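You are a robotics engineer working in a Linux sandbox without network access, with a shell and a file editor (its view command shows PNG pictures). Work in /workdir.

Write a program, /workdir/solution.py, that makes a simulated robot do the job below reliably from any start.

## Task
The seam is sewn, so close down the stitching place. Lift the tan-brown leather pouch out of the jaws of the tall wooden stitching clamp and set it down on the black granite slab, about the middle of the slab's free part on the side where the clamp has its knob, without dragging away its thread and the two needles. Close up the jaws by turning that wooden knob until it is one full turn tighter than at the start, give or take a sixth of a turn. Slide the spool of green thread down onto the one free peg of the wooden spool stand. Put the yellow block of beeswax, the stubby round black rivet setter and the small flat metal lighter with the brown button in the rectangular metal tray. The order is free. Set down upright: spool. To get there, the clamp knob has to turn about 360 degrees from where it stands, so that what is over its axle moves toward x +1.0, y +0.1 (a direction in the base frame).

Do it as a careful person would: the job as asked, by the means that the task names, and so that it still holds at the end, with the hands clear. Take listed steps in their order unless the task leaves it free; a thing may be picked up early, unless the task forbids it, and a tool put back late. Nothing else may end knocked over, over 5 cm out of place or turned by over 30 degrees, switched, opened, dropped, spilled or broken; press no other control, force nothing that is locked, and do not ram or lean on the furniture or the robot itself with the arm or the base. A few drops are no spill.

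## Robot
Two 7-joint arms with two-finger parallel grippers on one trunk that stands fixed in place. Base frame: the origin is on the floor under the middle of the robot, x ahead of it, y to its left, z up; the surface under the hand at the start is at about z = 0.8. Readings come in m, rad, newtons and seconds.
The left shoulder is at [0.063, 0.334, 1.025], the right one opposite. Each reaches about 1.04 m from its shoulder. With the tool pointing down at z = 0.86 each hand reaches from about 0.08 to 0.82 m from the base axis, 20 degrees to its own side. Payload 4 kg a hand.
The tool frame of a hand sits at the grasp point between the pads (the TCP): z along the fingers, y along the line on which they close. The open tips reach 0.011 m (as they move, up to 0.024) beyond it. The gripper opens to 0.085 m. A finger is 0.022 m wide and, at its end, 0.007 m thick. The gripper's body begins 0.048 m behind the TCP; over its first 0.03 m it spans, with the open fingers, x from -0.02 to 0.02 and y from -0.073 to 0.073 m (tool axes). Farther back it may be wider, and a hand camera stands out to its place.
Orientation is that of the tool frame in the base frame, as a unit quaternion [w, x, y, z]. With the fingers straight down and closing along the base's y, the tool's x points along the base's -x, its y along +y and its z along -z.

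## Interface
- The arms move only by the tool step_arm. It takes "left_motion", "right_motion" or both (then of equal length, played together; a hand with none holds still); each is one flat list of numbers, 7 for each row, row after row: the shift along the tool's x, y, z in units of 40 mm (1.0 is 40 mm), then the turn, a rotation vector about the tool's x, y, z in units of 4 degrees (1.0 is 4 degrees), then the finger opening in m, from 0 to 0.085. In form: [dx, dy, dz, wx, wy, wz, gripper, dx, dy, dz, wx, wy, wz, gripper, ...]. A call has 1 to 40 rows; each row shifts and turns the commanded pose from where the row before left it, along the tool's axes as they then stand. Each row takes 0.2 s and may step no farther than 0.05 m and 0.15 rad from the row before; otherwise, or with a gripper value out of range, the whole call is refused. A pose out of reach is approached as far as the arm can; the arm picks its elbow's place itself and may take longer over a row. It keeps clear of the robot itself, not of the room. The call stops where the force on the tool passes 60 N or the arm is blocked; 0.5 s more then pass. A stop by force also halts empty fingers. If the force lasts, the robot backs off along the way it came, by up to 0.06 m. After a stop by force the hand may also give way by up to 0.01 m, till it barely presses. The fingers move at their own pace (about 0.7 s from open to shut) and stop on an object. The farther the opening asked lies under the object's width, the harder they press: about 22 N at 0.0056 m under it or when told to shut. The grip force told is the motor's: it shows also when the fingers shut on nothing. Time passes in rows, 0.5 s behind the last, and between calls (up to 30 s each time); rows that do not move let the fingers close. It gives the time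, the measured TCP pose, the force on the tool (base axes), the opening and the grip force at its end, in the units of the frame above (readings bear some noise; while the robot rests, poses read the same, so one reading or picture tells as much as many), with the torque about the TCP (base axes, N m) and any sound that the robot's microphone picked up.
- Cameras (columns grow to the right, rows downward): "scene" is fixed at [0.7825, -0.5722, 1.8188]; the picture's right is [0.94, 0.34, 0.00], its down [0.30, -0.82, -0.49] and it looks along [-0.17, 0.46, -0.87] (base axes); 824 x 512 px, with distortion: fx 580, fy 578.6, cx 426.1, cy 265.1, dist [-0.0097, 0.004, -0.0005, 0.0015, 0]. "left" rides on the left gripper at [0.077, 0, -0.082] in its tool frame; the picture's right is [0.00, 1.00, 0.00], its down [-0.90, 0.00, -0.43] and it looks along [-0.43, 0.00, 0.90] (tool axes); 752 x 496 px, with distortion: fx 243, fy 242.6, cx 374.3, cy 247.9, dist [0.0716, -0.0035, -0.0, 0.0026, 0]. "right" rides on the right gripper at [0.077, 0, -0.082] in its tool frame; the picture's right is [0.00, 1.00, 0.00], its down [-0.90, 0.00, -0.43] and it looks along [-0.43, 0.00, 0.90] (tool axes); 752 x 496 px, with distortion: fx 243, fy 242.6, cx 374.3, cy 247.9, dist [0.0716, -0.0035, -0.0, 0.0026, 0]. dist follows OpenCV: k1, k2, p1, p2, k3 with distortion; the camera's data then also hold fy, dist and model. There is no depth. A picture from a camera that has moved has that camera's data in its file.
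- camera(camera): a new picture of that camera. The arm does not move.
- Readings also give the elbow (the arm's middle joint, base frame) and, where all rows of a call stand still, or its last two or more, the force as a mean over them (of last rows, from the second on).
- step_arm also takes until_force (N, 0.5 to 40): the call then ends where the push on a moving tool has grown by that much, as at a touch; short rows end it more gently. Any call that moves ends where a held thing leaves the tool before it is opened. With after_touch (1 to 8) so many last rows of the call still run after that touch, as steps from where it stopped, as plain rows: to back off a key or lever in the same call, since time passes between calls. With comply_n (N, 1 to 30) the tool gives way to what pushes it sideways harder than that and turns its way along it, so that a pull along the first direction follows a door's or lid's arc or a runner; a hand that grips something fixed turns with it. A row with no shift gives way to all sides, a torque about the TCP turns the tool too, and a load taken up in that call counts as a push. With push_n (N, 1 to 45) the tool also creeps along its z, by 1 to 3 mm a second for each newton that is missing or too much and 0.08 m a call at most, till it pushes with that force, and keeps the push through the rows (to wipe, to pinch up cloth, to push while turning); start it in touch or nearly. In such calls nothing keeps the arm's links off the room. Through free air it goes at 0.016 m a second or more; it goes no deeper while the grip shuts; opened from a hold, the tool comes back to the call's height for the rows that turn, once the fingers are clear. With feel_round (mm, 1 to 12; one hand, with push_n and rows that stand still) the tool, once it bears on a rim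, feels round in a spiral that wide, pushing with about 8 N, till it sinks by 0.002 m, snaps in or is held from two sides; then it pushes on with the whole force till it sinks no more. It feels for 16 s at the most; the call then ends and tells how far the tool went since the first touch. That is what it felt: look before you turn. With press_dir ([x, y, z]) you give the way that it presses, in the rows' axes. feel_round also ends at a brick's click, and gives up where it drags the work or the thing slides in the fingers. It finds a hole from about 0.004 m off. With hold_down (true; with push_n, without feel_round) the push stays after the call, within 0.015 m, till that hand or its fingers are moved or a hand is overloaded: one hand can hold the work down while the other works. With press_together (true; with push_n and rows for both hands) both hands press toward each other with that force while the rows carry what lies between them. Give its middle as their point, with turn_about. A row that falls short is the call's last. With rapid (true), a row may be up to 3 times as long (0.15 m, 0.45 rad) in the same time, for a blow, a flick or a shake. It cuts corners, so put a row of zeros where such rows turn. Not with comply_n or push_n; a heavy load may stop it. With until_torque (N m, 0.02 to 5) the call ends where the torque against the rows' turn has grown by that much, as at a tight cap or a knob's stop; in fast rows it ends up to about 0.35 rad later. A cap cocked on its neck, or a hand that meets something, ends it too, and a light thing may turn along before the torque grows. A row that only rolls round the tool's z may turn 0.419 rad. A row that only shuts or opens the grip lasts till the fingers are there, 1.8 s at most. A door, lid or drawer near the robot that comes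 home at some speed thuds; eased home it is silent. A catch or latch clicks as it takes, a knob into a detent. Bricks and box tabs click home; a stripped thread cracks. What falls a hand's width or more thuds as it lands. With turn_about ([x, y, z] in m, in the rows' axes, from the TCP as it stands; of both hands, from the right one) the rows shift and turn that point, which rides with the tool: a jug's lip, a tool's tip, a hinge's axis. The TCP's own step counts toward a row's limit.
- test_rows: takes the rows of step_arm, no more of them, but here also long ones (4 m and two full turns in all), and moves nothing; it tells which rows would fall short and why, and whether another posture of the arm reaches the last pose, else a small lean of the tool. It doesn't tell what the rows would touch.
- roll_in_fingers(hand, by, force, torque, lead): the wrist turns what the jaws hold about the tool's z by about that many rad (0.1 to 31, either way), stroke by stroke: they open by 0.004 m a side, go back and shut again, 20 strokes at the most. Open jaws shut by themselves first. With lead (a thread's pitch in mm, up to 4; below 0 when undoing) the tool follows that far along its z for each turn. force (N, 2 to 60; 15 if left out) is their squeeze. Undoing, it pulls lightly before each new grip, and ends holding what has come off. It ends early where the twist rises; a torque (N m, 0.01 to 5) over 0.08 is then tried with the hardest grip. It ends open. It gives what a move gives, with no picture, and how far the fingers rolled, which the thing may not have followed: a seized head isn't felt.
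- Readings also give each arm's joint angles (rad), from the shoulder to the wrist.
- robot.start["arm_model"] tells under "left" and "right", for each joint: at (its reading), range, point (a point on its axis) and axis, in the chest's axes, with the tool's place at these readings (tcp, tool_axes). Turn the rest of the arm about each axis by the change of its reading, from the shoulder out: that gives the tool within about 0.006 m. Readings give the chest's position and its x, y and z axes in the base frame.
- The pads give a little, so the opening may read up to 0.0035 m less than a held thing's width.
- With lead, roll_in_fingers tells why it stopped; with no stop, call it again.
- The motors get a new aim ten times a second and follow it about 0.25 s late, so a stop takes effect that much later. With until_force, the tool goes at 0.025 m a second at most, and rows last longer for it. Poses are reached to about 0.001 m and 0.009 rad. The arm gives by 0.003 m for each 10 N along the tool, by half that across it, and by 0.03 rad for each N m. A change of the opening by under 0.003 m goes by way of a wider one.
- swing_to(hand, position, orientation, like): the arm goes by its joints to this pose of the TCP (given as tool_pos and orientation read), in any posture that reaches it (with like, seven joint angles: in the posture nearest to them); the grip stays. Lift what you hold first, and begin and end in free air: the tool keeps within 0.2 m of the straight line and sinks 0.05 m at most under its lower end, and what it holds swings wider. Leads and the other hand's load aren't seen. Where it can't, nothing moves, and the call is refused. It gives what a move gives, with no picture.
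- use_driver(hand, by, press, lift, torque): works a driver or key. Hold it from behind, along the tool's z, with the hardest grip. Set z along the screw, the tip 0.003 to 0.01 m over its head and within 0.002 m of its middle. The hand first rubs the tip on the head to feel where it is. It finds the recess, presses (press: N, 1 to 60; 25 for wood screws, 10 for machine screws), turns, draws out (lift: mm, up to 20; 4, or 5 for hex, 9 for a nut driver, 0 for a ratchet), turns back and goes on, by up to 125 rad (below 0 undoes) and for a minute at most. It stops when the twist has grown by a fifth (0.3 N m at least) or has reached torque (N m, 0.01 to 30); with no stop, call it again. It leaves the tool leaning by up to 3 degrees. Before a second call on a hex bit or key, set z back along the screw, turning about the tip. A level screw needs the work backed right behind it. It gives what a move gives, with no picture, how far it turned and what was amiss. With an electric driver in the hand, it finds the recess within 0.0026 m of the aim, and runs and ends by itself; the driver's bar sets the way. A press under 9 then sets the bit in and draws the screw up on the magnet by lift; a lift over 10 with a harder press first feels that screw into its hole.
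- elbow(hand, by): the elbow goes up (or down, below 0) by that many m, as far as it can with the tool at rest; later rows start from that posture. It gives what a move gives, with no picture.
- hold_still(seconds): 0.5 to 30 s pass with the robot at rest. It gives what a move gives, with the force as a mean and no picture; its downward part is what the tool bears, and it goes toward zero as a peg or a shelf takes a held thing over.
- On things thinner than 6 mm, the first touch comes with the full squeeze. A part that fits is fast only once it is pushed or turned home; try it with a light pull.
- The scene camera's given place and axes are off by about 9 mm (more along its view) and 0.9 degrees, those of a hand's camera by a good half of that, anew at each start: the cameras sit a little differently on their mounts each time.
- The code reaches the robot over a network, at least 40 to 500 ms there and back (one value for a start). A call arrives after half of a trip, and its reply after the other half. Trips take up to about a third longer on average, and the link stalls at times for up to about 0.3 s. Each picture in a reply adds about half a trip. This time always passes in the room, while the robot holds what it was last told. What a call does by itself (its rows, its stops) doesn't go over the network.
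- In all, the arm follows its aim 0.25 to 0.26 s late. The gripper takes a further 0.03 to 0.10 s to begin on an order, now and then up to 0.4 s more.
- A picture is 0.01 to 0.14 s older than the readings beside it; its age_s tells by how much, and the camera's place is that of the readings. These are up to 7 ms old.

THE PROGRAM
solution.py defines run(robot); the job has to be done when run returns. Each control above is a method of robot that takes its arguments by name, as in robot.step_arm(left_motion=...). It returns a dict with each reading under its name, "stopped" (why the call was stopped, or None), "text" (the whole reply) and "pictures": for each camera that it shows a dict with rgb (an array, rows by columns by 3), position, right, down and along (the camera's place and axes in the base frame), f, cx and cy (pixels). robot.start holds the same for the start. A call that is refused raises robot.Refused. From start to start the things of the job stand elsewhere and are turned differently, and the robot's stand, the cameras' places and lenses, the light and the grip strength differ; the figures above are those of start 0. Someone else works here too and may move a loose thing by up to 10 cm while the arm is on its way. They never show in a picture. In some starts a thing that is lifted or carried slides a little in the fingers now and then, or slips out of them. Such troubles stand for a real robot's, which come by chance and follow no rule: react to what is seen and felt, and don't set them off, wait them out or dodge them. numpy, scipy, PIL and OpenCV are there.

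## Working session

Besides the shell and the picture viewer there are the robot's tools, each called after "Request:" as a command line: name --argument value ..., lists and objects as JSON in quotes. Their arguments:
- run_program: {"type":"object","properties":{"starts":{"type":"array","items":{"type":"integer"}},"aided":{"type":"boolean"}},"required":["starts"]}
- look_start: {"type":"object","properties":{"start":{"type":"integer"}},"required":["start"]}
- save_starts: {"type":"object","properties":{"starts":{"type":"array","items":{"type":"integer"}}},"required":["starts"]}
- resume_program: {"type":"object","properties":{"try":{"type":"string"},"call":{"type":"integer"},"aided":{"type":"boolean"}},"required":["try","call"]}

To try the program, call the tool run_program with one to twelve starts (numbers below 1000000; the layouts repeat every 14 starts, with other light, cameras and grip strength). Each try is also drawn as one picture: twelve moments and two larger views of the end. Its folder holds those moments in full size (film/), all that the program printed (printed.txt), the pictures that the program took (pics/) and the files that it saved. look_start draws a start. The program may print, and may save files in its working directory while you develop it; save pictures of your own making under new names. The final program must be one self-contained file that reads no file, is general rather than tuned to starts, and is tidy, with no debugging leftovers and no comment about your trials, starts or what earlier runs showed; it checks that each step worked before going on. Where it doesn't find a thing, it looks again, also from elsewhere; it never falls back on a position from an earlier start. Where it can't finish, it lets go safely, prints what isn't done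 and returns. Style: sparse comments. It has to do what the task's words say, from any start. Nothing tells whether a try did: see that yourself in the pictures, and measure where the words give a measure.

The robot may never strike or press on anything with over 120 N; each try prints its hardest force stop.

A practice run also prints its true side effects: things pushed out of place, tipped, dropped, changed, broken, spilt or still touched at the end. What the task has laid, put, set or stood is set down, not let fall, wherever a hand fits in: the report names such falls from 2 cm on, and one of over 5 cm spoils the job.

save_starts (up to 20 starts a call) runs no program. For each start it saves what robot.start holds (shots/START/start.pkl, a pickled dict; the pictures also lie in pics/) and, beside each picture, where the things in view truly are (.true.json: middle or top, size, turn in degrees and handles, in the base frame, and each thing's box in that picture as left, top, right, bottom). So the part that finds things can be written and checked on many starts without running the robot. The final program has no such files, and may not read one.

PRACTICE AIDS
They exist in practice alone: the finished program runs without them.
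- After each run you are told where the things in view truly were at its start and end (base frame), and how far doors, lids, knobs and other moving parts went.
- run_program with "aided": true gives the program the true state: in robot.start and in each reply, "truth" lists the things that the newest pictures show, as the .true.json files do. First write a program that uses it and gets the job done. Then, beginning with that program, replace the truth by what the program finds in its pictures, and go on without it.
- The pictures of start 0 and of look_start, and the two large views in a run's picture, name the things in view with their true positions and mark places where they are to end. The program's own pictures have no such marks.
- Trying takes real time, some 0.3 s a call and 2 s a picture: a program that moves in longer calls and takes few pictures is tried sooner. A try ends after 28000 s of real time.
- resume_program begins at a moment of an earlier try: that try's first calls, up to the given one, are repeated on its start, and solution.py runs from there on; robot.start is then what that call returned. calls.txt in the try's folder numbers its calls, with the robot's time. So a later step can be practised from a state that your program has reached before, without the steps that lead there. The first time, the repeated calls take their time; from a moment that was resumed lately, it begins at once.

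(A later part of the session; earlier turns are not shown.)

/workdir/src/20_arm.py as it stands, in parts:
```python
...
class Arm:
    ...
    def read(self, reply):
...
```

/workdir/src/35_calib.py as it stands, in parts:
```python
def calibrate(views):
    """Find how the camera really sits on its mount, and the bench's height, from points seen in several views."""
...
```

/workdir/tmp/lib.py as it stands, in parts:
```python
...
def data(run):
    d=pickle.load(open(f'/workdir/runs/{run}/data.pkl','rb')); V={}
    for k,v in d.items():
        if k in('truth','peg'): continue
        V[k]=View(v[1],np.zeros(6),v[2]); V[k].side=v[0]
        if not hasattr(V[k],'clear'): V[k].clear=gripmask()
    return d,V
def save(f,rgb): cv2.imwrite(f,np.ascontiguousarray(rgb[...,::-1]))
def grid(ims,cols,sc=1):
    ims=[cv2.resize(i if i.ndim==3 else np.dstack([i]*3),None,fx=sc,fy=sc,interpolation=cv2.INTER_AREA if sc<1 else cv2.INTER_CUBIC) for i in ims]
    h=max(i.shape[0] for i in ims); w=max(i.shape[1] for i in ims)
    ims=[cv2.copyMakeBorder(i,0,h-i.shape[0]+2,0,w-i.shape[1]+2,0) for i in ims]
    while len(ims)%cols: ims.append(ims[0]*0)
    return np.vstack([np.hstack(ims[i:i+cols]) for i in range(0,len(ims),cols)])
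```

Request:
run_program --starts '[1,2,3,5,6,7,8,9,10,11,12,13]' --aided true

```text
start 1: the program ran to its end; ended at 126 s after 51 calls; force stops 0; side effects: none; picture: runs/007_start1/film.png
truly, at the start (base frame, m): unstitched key pouch middle [0.855, 0.147, 1.06], turned -87.0 degrees; granite slab east end top [0.91, 0.025, 0.83], turned -90.0 degrees; clamp knob middle [0.71, 0.103, 0.88], turned to 0.0 degrees (shut -660.0, open 1800.0); thread spool middle [0.523, 0.276, 0.823], turned 69.0 degrees; sixth spool peg top [0.4, 0.1, 0.814], turned -90.0 degrees; beeswax block middle [0.646, 0.358, 0.809], turned 131.0 degrees; scrap tray top [0.42, -0.277, 0.804], turned 166.0 degrees; rivet setter middle [0.805, -0.063, 0.81], turned -85.0 degrees; scrap tray middle [0.42, -0.277, 0.815], turned 166.0 degrees; mini lighter middle [0.356, -0.097, 0.806], turned 60.0 degrees; thread spool middle [0.4, 0.16, 0.837], turned -10.0 degrees; thread spool middle [0.4, 0.22, 0.837], turned -30.0 degrees; thread spool middle [0.4, 0.28, 0.837], turned -50.0 degrees; lighter button middle [0.338, -0.094, 0.806], slid to -0.0 (shut 0.0, open 0.003); spool stand middle [0.4, 0.25, 0.831], turned -90.0 degrees; thread spool middle [0.4, 0.34, 0.837], turned -70.0 degrees
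truly, at the end (base frame, m): unstitched key pouch middle [0.855, 0.147, 1.06], turned -87.0 degrees; granite slab east end top [0.91, 0.025, 0.83], turned -90.0 degrees; clamp knob middle [0.71, 0.103, 0.88], turned to 0.0 degrees (shut -660.0, open 1800.0); thread spool middle [0.523, 0.276, 0.823], turned 69.0 degrees; sixth spool peg top [0.4, 0.1, 0.814], turned -90.0 degrees; beeswax block middle [0.646, 0.358, 0.809], turned 131.0 degrees; scrap tray top [0.42, -0.277, 0.804], turned 166.0 degrees; rivet setter middle [0.805, -0.063, 0.81], turned -85.0 degrees; scrap tray middle [0.42, -0.277, 0.815], turned 166.0 degrees; mini lighter middle [0.356, -0.097, 0.806], turned 60.0 degrees; thread spool middle [0.4, 0.4, 0.837], turned -90.0 degrees; thread spool middle [0.4, 0.34, 0.837], turned -70.0 degrees; thread spool middle [0.4, 0.28, 0.837], turned -50.0 degrees; thread spool middle [0.4, 0.22, 0.837], turned -30.0 degrees; glue brush middle [0.58, 0.55, 0.805], turned -86.0 degrees; spool stand middle [0.4, 0.25, 0.831], turned -90.0 degrees
truly, parts that move: clamp knob turns from -660 (shut) to 1800 (open) degrees: 0 at the start, 0 to 0 on the way, 0 at the end; lighter button slides from 0 (shut) to 3 (open) mm: -0 at the start, -0 to -0 on the way, -0 at the end; moving jaw slides from -6 (shut) to 15 (open) mm: 0 at the start, 0 to 0 on the way, 0 at the end; orange pouch flap turns from 0 (shut) to 165 (open) degrees: -0 at the start, -0 to -0 on the way, -0 at the end
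[ 0.4573 -0.4672  1.0608] [ 0.4532 -0.3499  1.1799] [-0.031  1.201 -0.323  1.126 -1.22   1.056  2.204]

start 2: the program ran to its end; ended at 118 s after 51 calls; force stops 0; side effects: none; picture: runs/007_start2/film.png
truly, at the start (base frame, m): unstitched key pouch middle [0.755, 0.047, 1.06], turned -87.0 degrees; granite slab east end top [0.81, -0.075, 0.83], turned -90.0 degrees; clamp knob middle [0.61, 0.003, 0.88], turned to 0.0 degrees (shut -660.0, open 1800.0); thread spool middle [0.384, 0.11, 0.823], turned -72.0 degrees; sixth spool peg top [0.3, 0.0, 0.814], turned -90.0 degrees; beeswax block middle [0.445, 0.229, 0.809], turned 173.0 degrees; scrap tray top [0.249, -0.294, 0.804], turned 63.0 degrees; rivet setter middle [0.705, -0.163, 0.81], turned -85.0 degrees; scrap tray middle [0.249, -0.294, 0.815], turned 63.0 degrees; mini lighter middle [0.323, -0.064, 0.806], turned 97.0 degrees; thread spool middle [0.3, 0.12, 0.837], turned -30.0 degrees; thread spool middle [0.3, 0.06, 0.837], turned -10.0 degrees; lighter button middle [0.307, -0.073, 0.806], slid to -0.0 (shut 0.0, open 0.003); thread spool middle [0.3, 0.18, 0.837], turned -50.0 degrees; thread spool middle [0.3, 0.24, 0.837], turned -70.0 degrees; spool stand middle [0.3, 0.15, 0.831], turned -90.0 degrees
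truly, at the end (base frame, m): unstitched key pouch middle [0.755, 0.047, 1.06], turned -87.0 degrees; granite slab east end top [0.81, -0.075, 0.83], turned -90.0 degrees; clamp knob middle [0.61, 0.003, 0.88], turned to 0.0 degrees (shut -660.0, open 1800.0); thread spool middle [0.384, 0.11, 0.823], turned -72.0 degrees; sixth spool peg top [0.3, 0.0, 0.814], turned -90.0 degrees; beeswax block middle [0.445, 0.229, 0.809], turned 173.0 degrees; scrap tray top [0.249, -0.294, 0.804], turned 63.0 degrees; rivet setter middle [0.705, -0.163, 0.81], turned -85.0 degrees; scrap tray middle [0.249, -0.294, 0.815], turned 63.0 degrees; mini lighter middle [0.323, -0.064, 0.806], turned 97.0 degrees; sanding block middle [0.505, -0.47, 0.815], turned -85.0 degrees; thread spool middle [0.3, 0.3, 0.837], turned -90.0 degrees; glue brush middle [0.48, 0.45, 0.805], turned -86.0 degrees; wool dauber middle [0.537, -0.343, 0.807], turned 112.0 degrees; thread spool middle [0.3, 0.24, 0.837], turned -70.0 degrees; edge slicker middle [0.538, -0.62, 0.812], turned -8.0 degrees
truly, parts that move: clamp knob turns from -660 (shut) to 1800 (open) degrees: 0 at the start, 0 to 0 on the way, 0 at the end; lighter button slides from 0 (shut) to 3 (open) mm: -0 at the start, -0 to -0 on the way, -0 at the end; moving jaw slides from -6 (shut) to 15 (open) mm: 0 at the start, 0 to 0 on the way, 0 at the end
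[ 0.3757 -0.6014  0.957 ] [ 0.4071 -0.4286  1.2374] [-0.267  1.045 -0.347  1.583 -1.239  1.073  2.513]

start 3: the program ran to its end; ended at 132 s after 51 calls; force stops 0; side effects: none; picture: runs/007_start3/film.png
truly, at the start (base frame, m): unstitched key pouch middle [0.805, -0.003, 1.06], turned -87.0 degrees; granite slab east end top [0.86, -0.125, 0.83], turned -90.0 degrees; clamp knob middle [0.66, -0.047, 0.88], turned to 0.0 degrees (shut -660.0, open 1800.0); thread spool middle [0.437, 0.114, 0.823], turned -169.0 degrees; sixth spool peg top [0.35, -0.05, 0.814], turned -90.0 degrees; beeswax block middle [0.419, 0.22, 0.809], turned -94.0 degrees; scrap tray top [0.291, -0.201, 0.804], turned -48.0 degrees; rivet setter middle [0.755, -0.213, 0.81], turned -85.0 degrees; scrap tray middle [0.291, -0.201, 0.815], turned -48.0 degrees; mini lighter middle [0.478, -0.027, 0.806], turned 169.0 degrees; thread spool middle [0.35, 0.13, 0.837], turned -50.0 degrees; thread spool middle [0.35, 0.07, 0.837], turned -30.0 degrees; thread spool middle [0.35, 0.19, 0.837], turned -70.0 degrees; thread spool middle [0.35, 0.01, 0.837], turned -10.0 degrees; thread spool middle [0.35, 0.25, 0.837], turned -90.0 degrees; spool stand middle [0.35, 0.1, 0.831], turned -90.0 degrees
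truly, at the end (base frame, m): unstitched key pouch middle [0.805, -0.003, 1.06], turned -87.0 degrees; granite slab east end top [0.86, -0.125, 0.83], turned -90.0 degrees; clamp knob middle [0.66, -0.047, 0.88], turned to 0.0 degrees (shut -660.0, open 1800.0); thread spool middle [0.437, 0.114, 0.823], turned -169.0 degrees; sixth spool peg top [0.35, -0.05, 0.814], turned -90.0 degrees; beeswax block middle [0.419, 0.22, 0.809], turned -94.0 degrees; scrap tray top [0.291, -0.201, 0.804], turned -48.0 degrees; rivet setter middle [0.755, -0.213, 0.81], turned -85.0 degrees; scrap tray middle [0.291, -0.201, 0.815], turned -48.0 degrees; mini lighter middle [0.478, -0.027, 0.806], turned 169.0 degrees; sanding block middle [0.555, -0.52, 0.815], turned -85.0 degrees; thread spool middle [0.35, 0.25, 0.837], turned -90.0 degrees; wool dauber middle [0.587, -0.393, 0.807], turned 112.0 degrees; glue brush middle [0.53, 0.4, 0.805], turned -86.0 degrees; bone folder middle [0.56, 0.56, 0.803], turned -82.0 degrees; wool dauber middle [0.602, -0.344, 0.807], turned 120.0 degrees
truly, parts that move: clamp knob turns from -660 (shut) to 1800 (open) degrees: 0 at the start, 0 to 0 on the way, 0 at the end; lighter button slides from 0 (shut) to 3 (open) mm: -0 at the start, -0 to -0 on the way, -0 at the end; moving jaw slides from -6 (shut) to 15 (open) mm: 0 at the start, 0 to 0 on the way, 0 at the end
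[ 0.3819 -0.5971  0.9894] [ 0.3804 -0.6025  0.9968] [-0.672  1.655 -2.091  1.644 -1.564 -1.175  3.068]

start 5: the program ran to its end; ended at 136 s after 51 calls; force stops 0; side effects: none; picture: runs/007_start5/film.png
truly, at the start (base frame, m): unstitched key pouch middle [0.755, 0.247, 1.06], turned -87.0 degrees; granite slab east end top [0.81, 0.125, 0.83], turned -90.0 degrees; clamp knob middle [0.61, 0.203, 0.88], turned to 0.0 degrees (shut -660.0, open 1800.0); thread spool middle [0.392, 0.312, 0.823], turned -106.0 degrees; sixth spool peg top [0.3, 0.2, 0.814], turned -90.0 degrees; beeswax block middle [0.428, 0.479, 0.809], turned -19.0 degrees; scrap tray top [0.357, -0.223, 0.804], turned -120.0 degrees; rivet setter middle [0.705, 0.037, 0.81], turned -85.0 degrees; scrap tray middle [0.357, -0.223, 0.815], turned -120.0 degrees; mini lighter middle [0.335, -0.105, 0.806], turned -34.0 degrees; thread spool middle [0.3, 0.26, 0.837], turned -10.0 degrees; moving jaw middle [0.659, 0.223, 0.935], slid to 0.0 (shut -0.006, open 0.015); thread spool middle [0.3, 0.32, 0.837], turned -30.0 degrees; wool dauber middle [0.552, -0.094, 0.807], turned 120.0 degrees; wool dauber middle [0.537, -0.143, 0.807], turned 112.0 degrees; thread spool middle [0.3, 0.38, 0.837], turned -50.0 degrees
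truly, at the end (base frame, m): unstitched key pouch middle [0.755, 0.247, 1.06], turned -87.0 degrees; granite slab east end top [0.81, 0.125, 0.83], turned -90.0 degrees; clamp knob middle [0.61, 0.203, 0.88], turned to 0.0 degrees (shut -660.0, open 1800.0); thread spool middle [0.392, 0.312, 0.823], turned -106.0 degrees; sixth spool peg top [0.3, 0.2, 0.814], turned -90.0 degrees; beeswax block middle [0.428, 0.479, 0.809], turned -19.0 degrees; scrap tray top [0.357, -0.223, 0.804], turned -120.0 degrees; rivet setter middle [0.705, 0.037, 0.81], turned -85.0 degrees; scrap tray middle [0.357, -0.223, 0.815], turned -120.0 degrees; mini lighter middle [0.335, -0.105, 0.806], turned -34.0 degrees; thread spool middle [0.3, 0.5, 0.837], turned -90.0 degrees; thread spool middle [0.3, 0.44, 0.837], turned -70.0 degrees; thread spool middle [0.3, 0.38, 0.837], turned -50.0 degrees; thread spool middle [0.3, 0.32, 0.837], turned -30.0 degrees; spool stand middle [0.3, 0.35, 0.831], turned -90.0 degrees; edge slicker middle [0.538, -0.42, 0.812], turned -8.0 degrees
truly, parts that move: clamp knob turns from -660 (shut) to 1800 (open) degrees: 0 at the start, 0 to 0 on the way, 0 at the end; moving jaw slides from -6 (shut) to 15 (open) mm: 0 at the start, 0 to 0 on the way, 0 at the end; lighter button slides from 0 (shut) to 3 (open) mm: -0 at the start, -0 to -0 on the way, -0 at the end
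[ 0.4569 -0.45    0.9635] [ 0.4504 -0.3758  1.173 ] [-0.091  1.22  -0.785  1.471 -1.206  0.55   2.44 ]

start 6: the program ran to its end; ended at 115 s after 51 calls; force stops 0; side effects: none; picture: runs/007_start6/film.png
truly, at the start (base frame, m): unstitched key pouch middle [0.805, 0.297, 1.06], turned -87.0 degrees; granite slab east end top [0.86, 0.175, 0.83], turned -90.0 degrees; clamp knob middle [0.66, 0.253, 0.88], turned to 0.0 degrees (shut -660.0, open 1800.0); thread spool middle [0.453, 0.671, 0.823], turned -31.0 degrees; sixth spool peg top [0.35, 0.25, 0.814], turned -90.0 degrees; beeswax block middle [0.589, 0.552, 0.809], turned 12.0 degrees; scrap tray top [0.334, -0.061, 0.804], turned -57.0 degrees; rivet setter middle [0.755, 0.087, 0.81], turned -85.0 degrees; scrap tray middle [0.334, -0.061, 0.815], turned -57.0 degrees; mini lighter middle [0.464, -0.142, 0.806], turned -76.0 degrees; thread spool middle [0.35, 0.31, 0.837], turned -10.0 degrees; thread spool middle [0.35, 0.37, 0.837], turned -30.0 degrees; wool dauber middle [0.602, -0.044, 0.807], turned 120.0 degrees; wool dauber middle [0.587, -0.093, 0.807], turned 112.0 degrees; lighter button middle [0.479, -0.131, 0.806], slid to -0.0 (shut 0.0, open 0.003); thread spool middle [0.35, 0.43, 0.837], turned -50.0 degrees
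truly, at the end (base frame, m): unstitched key pouch middle [0.805, 0.297, 1.06], turned -87.0 degrees; granite slab east end top [0.86, 0.175, 0.83], turned -90.0 degrees; clamp knob middle [0.66, 0.253, 0.88], turned to 0.0 degrees (shut -660.0, open 1800.0); thread spool middle [0.453, 0.671, 0.823], turned -31.0 degrees; sixth spool peg top [0.35, 0.25, 0.814], turned -90.0 degrees; beeswax block middle [0.589, 0.552, 0.809], turned 12.0 degrees; scrap tray top [0.334, -0.061, 0.804], turned -57.0 degrees; rivet setter middle [0.755, 0.087, 0.81], turned -85.0 degrees; scrap tray middle [0.334, -0.061, 0.815], turned -57.0 degrees; mini lighter middle [0.464, -0.142, 0.806], turned -76.0 degrees; thread spool middle [0.35, 0.49, 0.837], turned -70.0 degrees; thread spool middle [0.35, 0.43, 0.837], turned -50.0 degrees; thread spool middle [0.35, 0.55, 0.837], turned -90.0 degrees; thread spool middle [0.35, 0.37, 0.837], turned -30.0 degrees; spool stand middle [0.35, 0.4, 0.831], turned -90.0 degrees; thread spool middle [0.35, 0.31, 0.837], turned -10.0 degrees
truly, parts that move: clamp knob turns from -660 (shut) to 1800 (open) degrees: 0 at the start, 0 to 0 on the way, 0 at the end; lighter button slides from 0 (shut) to 3 (open) mm: -0 at the start, -0 to -0 on the way, -0 at the end; moving jaw slides from -6 (shut) to 15 (open) mm: 0 at the start, 0 to 0 on the way, 0 at the end; orange pouch flap turns from 0 (shut) to 165 (open) degrees: -0 at the start, -0 to -0 on the way, -0 at the end
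[ 0.4738 -0.3847  0.9776] [ 0.4425 -0.2656  1.1824] [ 0.185  1.19  -0.398  1.189 -1.384  0.812  2.288]

start 7: the program ran to its end; ended at 128 s after 51 calls; force stops 0; side effects: none; picture: runs/007_start7/film.png
truly, at the start (base frame, m): unstitched key pouch middle [0.805, 0.297, 1.06], turned -87.0 degrees; granite slab east end top [0.86, 0.175, 0.83], turned -90.0 degrees; clamp knob middle [0.66, 0.253, 0.88], turned to 0.0 degrees (shut -660.0, open 1800.0); thread spool middle [0.447, 0.269, 0.823], turned 176.0 degrees; sixth spool peg top [0.35, 0.25, 0.814], turned -90.0 degrees; beeswax block middle [0.589, 0.604, 0.809], turned 67.0 degrees; scrap tray top [0.309, -0.111, 0.804], turned 117.0 degrees; rivet setter middle [0.755, 0.087, 0.81], turned -85.0 degrees; scrap tray middle [0.309, -0.111, 0.815], turned 117.0 degrees; mini lighter middle [0.456, 0.168, 0.806], turned -44.0 degrees; thread spool middle [0.35, 0.37, 0.837], turned -30.0 degrees; thread spool middle [0.35, 0.43, 0.837], turned -50.0 degrees; thread spool middle [0.35, 0.31, 0.837], turned -10.0 degrees; thread spool middle [0.35, 0.49, 0.837], turned -70.0 degrees; spool stand middle [0.35, 0.4, 0.831], turned -90.0 degrees; thread spool middle [0.35, 0.55, 0.837], turned -90.0 degrees
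truly, at the end (base frame, m): unstitched key pouch middle [0.805, 0.297, 1.06], turned -87.0 degrees; granite slab east end top [0.86, 0.175, 0.83], turned -90.0 degrees; clamp knob middle [0.66, 0.253, 0.88], turned to 0.0 degrees (shut -660.0, open 1800.0); thread spool middle [0.447, 0.269, 0.823], turned 176.0 degrees; sixth spool peg top [0.35, 0.25, 0.814], turned -90.0 degrees; beeswax block middle [0.589, 0.604, 0.809], turned 67.0 degrees; scrap tray top [0.309, -0.111, 0.804], turned 117.0 degrees; rivet setter middle [0.755, 0.087, 0.81], turned -85.0 degrees; scrap tray middle [0.309, -0.111, 0.815], turned 117.0 degrees; mini lighter middle [0.456, 0.168, 0.806], turned -44.0 degrees; thread spool middle [0.35, 0.49, 0.837], turned -70.0 degrees; thread spool middle [0.35, 0.43, 0.837], turned -50.0 degrees; thread spool middle [0.35, 0.55, 0.837], turned -90.0 degrees; thread spool middle [0.35, 0.37, 0.837], turned -30.0 degrees; spool stand middle [0.35, 0.4, 0.831], turned -90.0 degrees; thread spool middle [0.35, 0.31, 0.837], turned -10.0 degrees
truly, parts that move: clamp knob turns from -660 (shut) to 1800 (open) degrees: 0 at the start, 0 to 0 on the way, 0 at the end; moving jaw slides from -6 (shut) to 15 (open) mm: 0 at the start, 0 to 0 on the way, 0 at the end; lighter button slides from 0 (shut) to 3 (open) mm: -0 at the start, -0 to -0 on the way, -0 at the end; orange pouch flap turns from 0 (shut) to 165 (open) degrees: -0 at the start, -0 to -0 on the way, -0 at the end
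[ 0.4765 -0.3855  0.9787] [ 0.4437 -0.2662  1.1816] [ 0.19   1.187 -0.379  1.182 -1.391  0.82   2.283]

start 8: the program ran to its end; ended at 139 s after 51 calls; force stops 0; side effects: none; picture: runs/007_start8/film.png
truly, at the start (base frame, m): unstitched key pouch middle [0.755, 0.247, 1.06], turned -87.0 degrees; granite slab east end top [0.81, 0.125, 0.83], turned -90.0 degrees; clamp knob middle [0.61, 0.203, 0.88], turned to 0.0 degrees (shut -660.0, open 1800.0); thread spool middle [0.219, 0.442, 0.823], turned 132.0 degrees; sixth spool peg top [0.3, 0.2, 0.814], turned -90.0 degrees; beeswax block middle [0.57, 0.518, 0.809], turned 65.0 degrees; scrap tray top [0.341, -0.082, 0.804], turned -52.0 degrees; rivet setter middle [0.705, 0.037, 0.81], turned -85.0 degrees; scrap tray middle [0.341, -0.082, 0.815], turned -52.0 degrees; mini lighter middle [0.62, -0.04, 0.806], turned 36.0 degrees; thread spool middle [0.3, 0.38, 0.837], turned -50.0 degrees; thread spool middle [0.3, 0.32, 0.837], turned -30.0 degrees; thread spool middle [0.3, 0.44, 0.837], turned -70.0 degrees; thread spool middle [0.3, 0.26, 0.837], turned -10.0 degrees; thread spool middle [0.3, 0.5, 0.837], turned -90.0 degrees; moving jaw middle [0.659, 0.223, 0.935], slid to 0.0 (shut -0.006, open 0.015)
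truly, at the end (base frame, m): unstitched key pouch middle [0.755, 0.247, 1.06], turned -87.0 degrees; granite slab east end top [0.81, 0.125, 0.83], turned -90.0 degrees; clamp knob middle [0.61, 0.203, 0.88], turned to 0.0 degrees (shut -660.0, open 1800.0); thread spool middle [0.219, 0.442, 0.823], turned 132.0 degrees; sixth spool peg top [0.3, 0.2, 0.814], turned -90.0 degrees; beeswax block middle [0.57, 0.518, 0.809], turned 65.0 degrees; scrap tray top [0.341, -0.082, 0.804], turned -52.0 degrees; rivet setter middle [0.705, 0.037, 0.81], turned -85.0 degrees; scrap tray middle [0.341, -0.082, 0.815], turned -52.0 degrees; mini lighter middle [0.62, -0.04, 0.806], turned 36.0 degrees; thread spool middle [0.3, 0.5, 0.837], turned -90.0 degrees; thread spool middle [0.3, 0.44, 0.837], turned -70.0 degrees; thread spool middle [0.3, 0.38, 0.837], turned -50.0 degrees; thread spool middle [0.3, 0.32, 0.837], turned -30.0 degrees; spool stand middle [0.3, 0.35, 0.831], turned -90.0 degrees; thread spool middle [0.3, 0.26, 0.837], turned -10.0 degrees
truly, parts that move: clamp knob turns from -660 (shut) to 1800 (open) degrees: 0 at the start, 0 to 0 on the way, 0 at the end; moving jaw slides from -6 (shut) to 15 (open) mm: 0 at the start, 0 to 0 on the way, 0 at the end; orange pouch flap turns from 0 (shut) to 165 (open) degrees: -0 at the start, -0 to -0 on the way, -0 at the end; lighter button slides from 0 (shut) to 3 (open) mm: -0 at the start, -0 to -0 on the way, -0 at the end
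[ 0.4568 -0.4515  0.9647] [ 0.4514 -0.3758  1.1761] [-0.098  1.223 -0.796  1.473 -1.208  0.546  2.44 ]

start 9: the program ran to its end; ended at 113 s after 51 calls; force stops 0; side effects: none; picture: runs/007_start9/film.png
truly, at the start (base frame, m): unstitched key pouch middle [0.805, 0.197, 1.06], turned -87.0 degrees; granite slab east end top [0.86, 0.075, 0.83], turned -90.0 degrees; clamp knob middle [0.66, 0.153, 0.88], turned to 0.0 degrees (shut -660.0, open 1800.0); thread spool middle [0.381, 0.584, 0.823], turned -46.0 degrees; sixth spool peg top [0.35, 0.15, 0.814], turned -90.0 degrees; beeswax block middle [0.446, 0.208, 0.809], turned 136.0 degrees; scrap tray top [0.477, 0.0, 0.804], turned 141.0 degrees; rivet setter middle [0.755, -0.013, 0.81], turned -85.0 degrees; scrap tray middle [0.477, 0.0, 0.815], turned 141.0 degrees; mini lighter middle [0.276, -0.07, 0.806], turned -174.0 degrees; thread spool middle [0.35, 0.21, 0.837], turned -10.0 degrees; thread spool middle [0.35, 0.27, 0.837], turned -30.0 degrees; thread spool middle [0.35, 0.33, 0.837], turned -50.0 degrees; spool stand middle [0.35, 0.3, 0.831], turned -90.0 degrees; thread spool middle [0.35, 0.39, 0.837], turned -70.0 degrees; moving jaw middle [0.709, 0.172, 0.935], slid to 0.0 (shut -0.006, open 0.015)
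truly, at the end (base frame, m): unstitched key pouch middle [0.805, 0.197, 1.06], turned -87.0 degrees; granite slab east end top [0.86, 0.075, 0.83], turned -90.0 degrees; clamp knob middle [0.66, 0.153, 0.88], turned to 0.0 degrees (shut -660.0, open 1800.0); thread spool middle [0.381, 0.584, 0.823], turned -46.0 degrees; sixth spool peg top [0.35, 0.15, 0.814], turned -90.0 degrees; beeswax block middle [0.446, 0.208, 0.809], turned 136.0 degrees; scrap tray top [0.477, 0.0, 0.804], turned 141.0 degrees; rivet setter middle [0.755, -0.013, 0.81], turned -85.0 degrees; scrap tray middle [0.477, 0.0, 0.815], turned 141.0 degrees; mini lighter middle [0.276, -0.07, 0.806], turned -174.0 degrees; thread spool middle [0.35, 0.45, 0.837], turned -90.0 degrees; thread spool middle [0.35, 0.39, 0.837], turned -70.0 degrees; thread spool middle [0.35, 0.33, 0.837], turned -50.0 degrees; thread spool middle [0.35, 0.27, 0.837], turned -30.0 degrees; spool stand middle [0.35, 0.3, 0.831], turned -90.0 degrees; glue brush middle [0.53, 0.6, 0.805], turned -86.0 degrees
truly, parts that move: clamp knob turns from -660 (shut) to 1800 (open) degrees: 0 at the start, 0 to 0 on the way, 0 at the end; moving jaw slides from -6 (shut) to 15 (open) mm: 0 at the start, 0 to 0 on the way, 0 at the end; lighter button slides from 0 (shut) to 3 (open) mm: -0 at the start, -0 to -0 on the way, -0 at the end
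[ 0.4556 -0.4705  1.0381] [ 0.4331 -0.2883  1.2162] [ 0.131  1.101 -0.143  1.323 -1.503  1.068  2.379]

start 10: the program ran to its end; ended at 126 s after 51 calls; force stops 0; side effects: none; picture: runs/007_start10/film.png
truly, at the start (base frame, m): unstitched key pouch middle [0.805, 0.247, 1.06], turned -87.0 degrees; granite slab east end top [0.86, 0.125, 0.83], turned -90.0 degrees; clamp knob middle [0.66, 0.203, 0.88], turned to 0.0 degrees (shut -660.0, open 1800.0); thread spool middle [0.464, 0.64, 0.823], turned 61.0 degrees; sixth spool peg top [0.35, 0.2, 0.814], turned -90.0 degrees; beeswax block middle [0.55, 0.402, 0.809], turned 174.0 degrees; scrap tray top [0.393, -0.143, 0.804], turned 75.0 degrees; rivet setter middle [0.755, 0.037, 0.81], turned -85.0 degrees; scrap tray middle [0.393, -0.143, 0.815], turned 75.0 degrees; mini lighter middle [0.367, 0.051, 0.806], turned -155.0 degrees; thread spool middle [0.35, 0.26, 0.837], turned -10.0 degrees; thread spool middle [0.35, 0.32, 0.837], turned -30.0 degrees; moving jaw middle [0.709, 0.222, 0.935], slid to 0.0 (shut -0.006, open 0.015); wool dauber middle [0.587, -0.143, 0.807], turned 112.0 degrees; thread spool middle [0.35, 0.38, 0.837], turned -50.0 degrees; sanding block middle [0.555, -0.27, 0.815], turned -85.0 degrees
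truly, at the end (base frame, m): unstitched key pouch middle [0.805, 0.247, 1.06], turned -87.0 degrees; granite slab east end top [0.86, 0.125, 0.83], turned -90.0 degrees; clamp knob middle [0.66, 0.203, 0.88], turned to 0.0 degrees (shut -660.0, open 1800.0); thread spool middle [0.464, 0.64, 0.823], turned 61.0 degrees; sixth spool peg top [0.35, 0.2, 0.814], turned -90.0 degrees; beeswax block middle [0.55, 0.402, 0.809], turned 174.0 degrees; scrap tray top [0.393, -0.143, 0.804], turned 75.0 degrees; rivet setter middle [0.755, 0.037, 0.81], turned -85.0 degrees; scrap tray middle [0.393, -0.143, 0.815], turned 75.0 degrees; mini lighter middle [0.367, 0.051, 0.806], turned -155.0 degrees; thread spool middle [0.35, 0.5, 0.837], turned -90.0 degrees; thread spool middle [0.35, 0.44, 0.837], turned -70.0 degrees; thread spool middle [0.35, 0.38, 0.837], turned -50.0 degrees; thread spool middle [0.35, 0.32, 0.837], turned -30.0 degrees; spool stand middle [0.35, 0.35, 0.831], turned -90.0 degrees; thread spool middle [0.35, 0.26, 0.837], turned -10.0 degrees
truly, parts that move: clamp knob turns from -660 (shut) to 1800 (open) degrees: 0 at the start, 0 to 0 on the way, 0 at the end; moving jaw slides from -6 (shut) to 15 (open) mm: 0 at the start, 0 to 0 on the way, 0 at the end; lighter button slides from 0 (shut) to 3 (open) mm: -0 at the start, -0 to -0 on the way, -0 at the end; orange pouch flap turns from 0 (shut) to 165 (open) degrees: -0 at the start, -0 to -0 on the way, -0 at the end
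[ 0.4659 -0.4315  0.9795] [ 0.4434 -0.3089  1.1917] [ 0.07   1.168 -0.445  1.258 -1.318  0.829  2.309]

start 11: the program ran to its end; ended at 112 s after 51 calls; force stops 0; side effects: none; picture: runs/007_start11/film.png
truly, at the start (base frame, m): unstitched key pouch middle [0.755, 0.347, 1.06], turned -87.0 degrees; granite slab east end top [0.81, 0.225, 0.83], turned -90.0 degrees; clamp knob middle [0.61, 0.303, 0.88], turned to 0.0 degrees (shut -660.0, open 1800.0); thread spool middle [0.388, 0.446, 0.823], turned -119.0 degrees; sixth spool peg top [0.3, 0.3, 0.814], turned -90.0 degrees; beeswax block middle [0.709, 0.663, 0.809], turned -11.0 degrees; scrap tray top [0.254, 0.158, 0.804], turned -132.0 degrees; rivet setter middle [0.705, 0.137, 0.81], turned -85.0 degrees; scrap tray middle [0.254, 0.158, 0.815], turned -132.0 degrees; mini lighter middle [0.529, 0.131, 0.806], turned 72.0 degrees; thread spool middle [0.3, 0.42, 0.837], turned -30.0 degrees; thread spool middle [0.3, 0.36, 0.837], turned -10.0 degrees; thread spool middle [0.3, 0.48, 0.837], turned -50.0 degrees; wool dauber middle [0.552, 0.006, 0.807], turned 120.0 degrees; thread spool middle [0.3, 0.54, 0.837], turned -70.0 degrees; wool dauber middle [0.537, -0.043, 0.807], turned 112.0 degrees
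truly, at the end (base frame, m): unstitched key pouch middle [0.755, 0.347, 1.06], turned -87.0 degrees; granite slab east end top [0.81, 0.225, 0.83], turned -90.0 degrees; clamp knob middle [0.61, 0.303, 0.88], turned to 0.0 degrees (shut -660.0, open 1800.0); thread spool middle [0.388, 0.446, 0.823], turned -119.0 degrees; sixth spool peg top [0.3, 0.3, 0.814], turned -90.0 degrees; beeswax block middle [0.709, 0.663, 0.809], turned -11.0 degrees; scrap tray top [0.254, 0.158, 0.804], turned -132.0 degrees; rivet setter middle [0.705, 0.137, 0.81], turned -85.0 degrees; scrap tray middle [0.254, 0.158, 0.815], turned -132.0 degrees; mini lighter middle [0.529, 0.131, 0.806], turned 72.0 degrees; thread spool middle [0.3, 0.48, 0.837], turned -50.0 degrees; thread spool middle [0.3, 0.42, 0.837], turned -30.0 degrees; thread spool middle [0.3, 0.54, 0.837], turned -70.0 degrees; thread spool middle [0.3, 0.36, 0.837], turned -10.0 degrees; thread spool middle [0.3, 0.6, 0.837], turned -90.0 degrees; spool stand middle [0.3, 0.45, 0.831], turned -90.0 degrees
truly, parts that move: clamp knob turns from -660 (shut) to 1800 (open) degrees: 0 at the start, 0 to 0 on the way, 0 at the end; moving jaw slides from -6 (shut) to 15 (open) mm: 0 at the start, 0 to 0 on the way, 0 at the end; lighter button slides from 0 (shut) to 3 (open) mm: -0 at the start, -0 to -0 on the way, -0 at the end; orange pouch flap turns from 0 (shut) to 165 (open) degrees: -0 at the start, -0 to -0 on the way, -0 at the end
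[ 0.4772 -0.3582  0.9694] [ 0.4629 -0.3004  1.1464] [ 0.096  1.286 -0.826  1.3   -1.201  0.445  2.368]

start 12: the program ran to its end; ended at 117 s after 51 calls; force stops 0; side effects: none; picture: runs/007_start12/film.png
truly, at the start (base frame, m): unstitched key pouch middle [0.755, 0.047, 1.06], turned -87.0 degrees; granite slab east end top [0.81, -0.075, 0.83], turned -90.0 degrees; clamp knob middle [0.61, 0.003, 0.88], turned to 0.0 degrees (shut -660.0, open 1800.0); thread spool middle [0.423, 0.084, 0.823], turned -83.0 degrees; sixth spool peg top [0.3, 0.0, 0.814], turned -90.0 degrees; beeswax block middle [0.384, 0.141, 0.809], turned -166.0 degrees; scrap tray top [0.293, -0.295, 0.804], turned -83.0 degrees; rivet setter middle [0.705, -0.163, 0.81], turned -85.0 degrees; scrap tray middle [0.293, -0.295, 0.815], turned -83.0 degrees; mini lighter middle [0.52, -0.103, 0.806], turned 150.0 degrees; glue brush middle [0.48, 0.45, 0.805], turned -86.0 degrees; thread spool middle [0.3, 0.3, 0.837], turned -90.0 degrees; bone folder middle [0.51, 0.61, 0.803], turned -82.0 degrees; thread spool middle [0.3, 0.06, 0.837], turned -10.0 degrees; lighter button middle [0.517, -0.121, 0.806], slid to -0.0 (shut 0.0, open 0.003); wool dauber middle [0.552, -0.294, 0.807], turned 120.0 degrees
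truly, at the end (base frame, m): unstitched key pouch middle [0.755, 0.047, 1.06], turned -87.0 degrees; granite slab east end top [0.81, -0.075, 0.83], turned -90.0 degrees; clamp knob middle [0.61, 0.003, 0.88], turned to 0.0 degrees (shut -660.0, open 1800.0); thread spool middle [0.423, 0.084, 0.823], turned -83.0 degrees; sixth spool peg top [0.3, 0.0, 0.814], turned -90.0 degrees; beeswax block middle [0.384, 0.141, 0.809], turned -166.0 degrees; scrap tray top [0.293, -0.295, 0.804], turned -83.0 degrees; rivet setter middle [0.705, -0.163, 0.81], turned -85.0 degrees; scrap tray middle [0.293, -0.295, 0.815], turned -83.0 degrees; mini lighter middle [0.52, -0.103, 0.806], turned 150.0 degrees; sanding block middle [0.505, -0.47, 0.815], turned -85.0 degrees; thread spool middle [0.3, 0.3, 0.837], turned -90.0 degrees; glue brush middle [0.48, 0.45, 0.805], turned -86.0 degrees; wool dauber middle [0.537, -0.343, 0.807], turned 112.0 degrees; edge slicker middle [0.538, -0.62, 0.812], turned -8.0 degrees; thread spool middle [0.3, 0.24, 0.837], turned -70.0 degrees
truly, parts that move: clamp knob turns from -660 (shut) to 1800 (open) degrees: 0 at the start, 0 to 0 on the way, 0 at the end; lighter button slides from 0 (shut) to 3 (open) mm: -0 at the start, -0 to -0 on the way, -0 at the end; moving jaw slides from -6 (shut) to 15 (open) mm: 0 at the start, 0 to 0 on the way, 0 at the end
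[ 0.3895 -0.5786  1.1102] [ 0.4097 -0.3863  1.2482] [-0.152  1.014 -0.152  1.585 -1.358  1.206  2.555]

start 13: the program ran to its end; ended at 114 s after 51 calls; force stops 0; side effects: none; picture: runs/007_start13/film.png
truly, at the start (base frame, m): unstitched key pouch middle [0.805, 0.197, 1.06], turned -87.0 degrees; granite slab east end top [0.86, 0.075, 0.83], turned -90.0 degrees; clamp knob middle [0.66, 0.153, 0.88], turned to 0.0 degrees (shut -660.0, open 1800.0); thread spool middle [0.386, 0.563, 0.823], turned 177.0 degrees; sixth spool peg top [0.35, 0.15, 0.814], turned -90.0 degrees; beeswax block middle [0.536, 0.329, 0.809], turned -144.0 degrees; scrap tray top [0.36, -0.145, 0.804], turned 118.0 degrees; rivet setter middle [0.755, -0.013, 0.81], turned -85.0 degrees; scrap tray middle [0.36, -0.145, 0.815], turned 118.0 degrees; mini lighter middle [0.486, -0.059, 0.806], turned 12.0 degrees; thread spool middle [0.35, 0.21, 0.837], turned -10.0 degrees; lighter button middle [0.476, -0.044, 0.806], slid to -0.0 (shut 0.0, open 0.003); thread spool middle [0.35, 0.27, 0.837], turned -30.0 degrees; thread spool middle [0.35, 0.33, 0.837], turned -50.0 degrees; wool dauber middle [0.602, -0.144, 0.807], turned 120.0 degrees; wool dauber middle [0.587, -0.193, 0.807], turned 112.0 degrees
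truly, at the end (base frame, m): unstitched key pouch middle [0.805, 0.197, 1.06], turned -87.0 degrees; granite slab east end top [0.86, 0.075, 0.83], turned -90.0 degrees; clamp knob middle [0.66, 0.153, 0.88], turned to 0.0 degrees (shut -660.0, open 1800.0); thread spool middle [0.386, 0.563, 0.823], turned 177.0 degrees; sixth spool peg top [0.35, 0.15, 0.814], turned -90.0 degrees; beeswax block middle [0.536, 0.329, 0.809], turned -144.0 degrees; scrap tray top [0.36, -0.145, 0.804], turned 118.0 degrees; rivet setter middle [0.755, -0.013, 0.81], turned -85.0 degrees; scrap tray middle [0.36, -0.145, 0.815], turned 118.0 degrees; mini lighter middle [0.486, -0.059, 0.806], turned 12.0 degrees; thread spool middle [0.35, 0.45, 0.837], turned -90.0 degrees; thread spool middle [0.35, 0.39, 0.837], turned -70.0 degrees; thread spool middle [0.35, 0.33, 0.837], turned -50.0 degrees; thread spool middle [0.35, 0.27, 0.837], turned -30.0 degrees; spool stand middle [0.35, 0.3, 0.831], turned -90.0 degrees; glue brush middle [0.53, 0.6, 0.805], turned -86.0 degrees
truly, parts that move: clamp knob turns from -660 (shut) to 1800 (open) degrees: 0 at the start, 0 to 0 on the way, 0 at the end; lighter button slides from 0 (shut) to 3 (open) mm: -0 at the start, -0 to -0 on the way, -0 at the end; moving jaw slides from -6 (shut) to 15 (open) mm: 0 at the start, 0 to 0 on the way, 0 at the end
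[ 0.4566 -0.4718  1.0047] [ 0.4362 -0.3039  1.2101] [ 0.084  1.115 -0.244  1.325 -1.438  1.007  2.374]
```

```bash
cd /workdir; cat >> tmp/lib.py <<'E'
RUNS=[('006' if i in(0,4) else '007')+f'_start{i}' for i in range(14)]
E
cat > tmp/t.py <<'E'
exec(open('tmp/lib.py').read())
import io,contextlib
for run in RUNS:
    d,V=data(run); o=run[4:]
    for s in('left','right'):
        ks=[k for k in V if V[k].side==s]
        rel=np.array([(V[k].given[0]-d[k][3]) for k in ks]); Rs=np.array([V[k].given[1] for k in ks])
        A=np.concatenate([Rs,np.tile(np.eye(3),(len(ks),1,1))],2).reshape(-1,6); x,*_=np.linalg.lstsq(A,rel.ravel(),rcond=None)
        o+=f" | {(x[:3]*1e3).round(1)} b{(x[3:]*1e3).round(1)} r{(A@x-rel.ravel()).std()*1e3:.2f}"
        for mode in(0,1):
            if mode:
                for k in ks: V[k].given=(d[k][3]+V[k].given[1]@x[:3],V[k].given[1])
            b=io.StringIO()
            with contextlib.redirect_stdout(b): m,z=calibrate([V[s+str(i)] for i in range(5)])
            o+=f" {b.getvalue().split()[2]} {z:.4f}"
    print(o)
ims=[]
for k in('block','lighter','setter','spool'):
  for run in RUNS:
    d,V=data(run); ims.append(V[k].rgb[170:320,310:440])
save('tmp/a.png',grid(ims,14))
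E
python3 tmp/t.py
```

```text
start0 | [  -0.   -34.1 -106.7] b[-0.  -0.2  1.6] r0.18 0.177 0.8017 0.188 0.7997 | [  -0.2  -34.2 -106.4] b[ 1.6 -0.   1. ] r0.13 0.16 0.8009 0.163 0.7993
start1 | [   0.   -34.5 -106.7] b[0.2 0.3 1.5] r0.16 0.187 0.8038 0.182 0.8017 | [  -0.1  -34.3 -106.5] b[-1.  -0.7  0.9] r0.16 0.151 0.8009 0.149 0.7999
start2 | [  -0.2  -34.6 -106.5] b[ 0.1 -0.3  1.9] r0.15 0.186 0.8017 0.199 0.8001 | [  -0.   -34.4 -106.7] b[-0.7  1.   0.9] r0.15 0.14 0.8011 0.132 0.8003
start3 | [  -0.1  -34.3 -107. ] b[-0.3  0.2  1.5] r0.14 0.176 0.8016 0.183 0.7999 | [   0.2  -34.4 -106.9] b[-0.2 -1.4  0.7] r0.15 0.16 0.8005 0.155 0.8002
start4 | [  -0.1  -34.2 -106.7] b[-0.1  0.2  1.6] r0.20 0.155 0.8024 0.154 0.8007 | [  -0.1  -34.5 -106.6] b[-0.3 -1.5  0.8] r0.14 0.127 0.7997 0.125 0.7997
start5 | [  -0.   -34.4 -106.3] b[0.3 0.2 1.7] r0.16 0.147 0.8014 0.147 0.7997 | [  -0.   -34.4 -106.7] b[-0.6  0.8  0.6] r0.16 0.151 0.8011 0.147 0.8004
start6 | [   0.1  -34.4 -106.7] b[0.  0.2 1.8] r0.19 0.17 0.8027 0.162 0.8006 | [  -0.1  -34.3 -106.5] b[-1.1 -1.2  1. ] r0.14 0.127 0.8012 0.131 0.7994
start7 | [   0.   -34.4 -106.9] b[-0.2  0.3  1.3] r0.13 0.207 0.8022 0.207 0.8011 | [  -0.   -34.4 -106.6] b[-0.5 -1.3  0.7] r0.17 0.134 0.8002 0.132 0.8001
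start8 | [   0.   -34.4 -106.9] b[0.2 0.1 1.6] r0.18 0.175 0.8022 0.174 0.8003 | [  -0.   -34.3 -106.5] b[-1.1  1.1  1.2] r0.12 0.135 0.8012 0.135 0.8001
start9 | [   0.   -34.3 -106.7] b[-0.  -0.2  1.7] r0.15 0.175 0.8025 0.174 0.8011 | [   0.   -34.4 -106.8] b[1.1 1.  0.7] r0.13 0.136 0.8011 0.137 0.8006
start10 | [  -0.1  -34.4 -106.7] b[ 0.2 -0.1  1.8] r0.18 0.168 0.8027 0.169 0.8002 | [   0.1  -34.3 -107. ] b[-0.9  1.3  0.5] r0.15 0.163 0.7999 0.173 0.7991
start11 | [  -0.1  -34.4 -106.6] b[0.3 0.  1.3] r0.12 0.174 0.8014 0.172 0.8001 | [  -0.   -34.3 -106.8] b[-0.7  0.9  0.6] r0.11 0.163 0.8004 0.156 0.8000
start12 | [   0.1  -34.2 -106.8] b[-0.1 -0.3  1.7] r0.15 0.201 0.8015 0.2 0.8005 | [  -0.   -34.3 -106.5] b[1.6 0.5 1. ] r0.15 0.138 0.8017 0.152 0.7997
start13 | [   0.1  -34.5 -106.2] b[-0.3  0.4  2.3] r0.16 0.153 0.8025 0.142 0.8003 | [   0.1  -34.3 -106.6] b[-0.3 -1.4  0.9] r0.15 0.112 0.8010 0.112 0.7999
```

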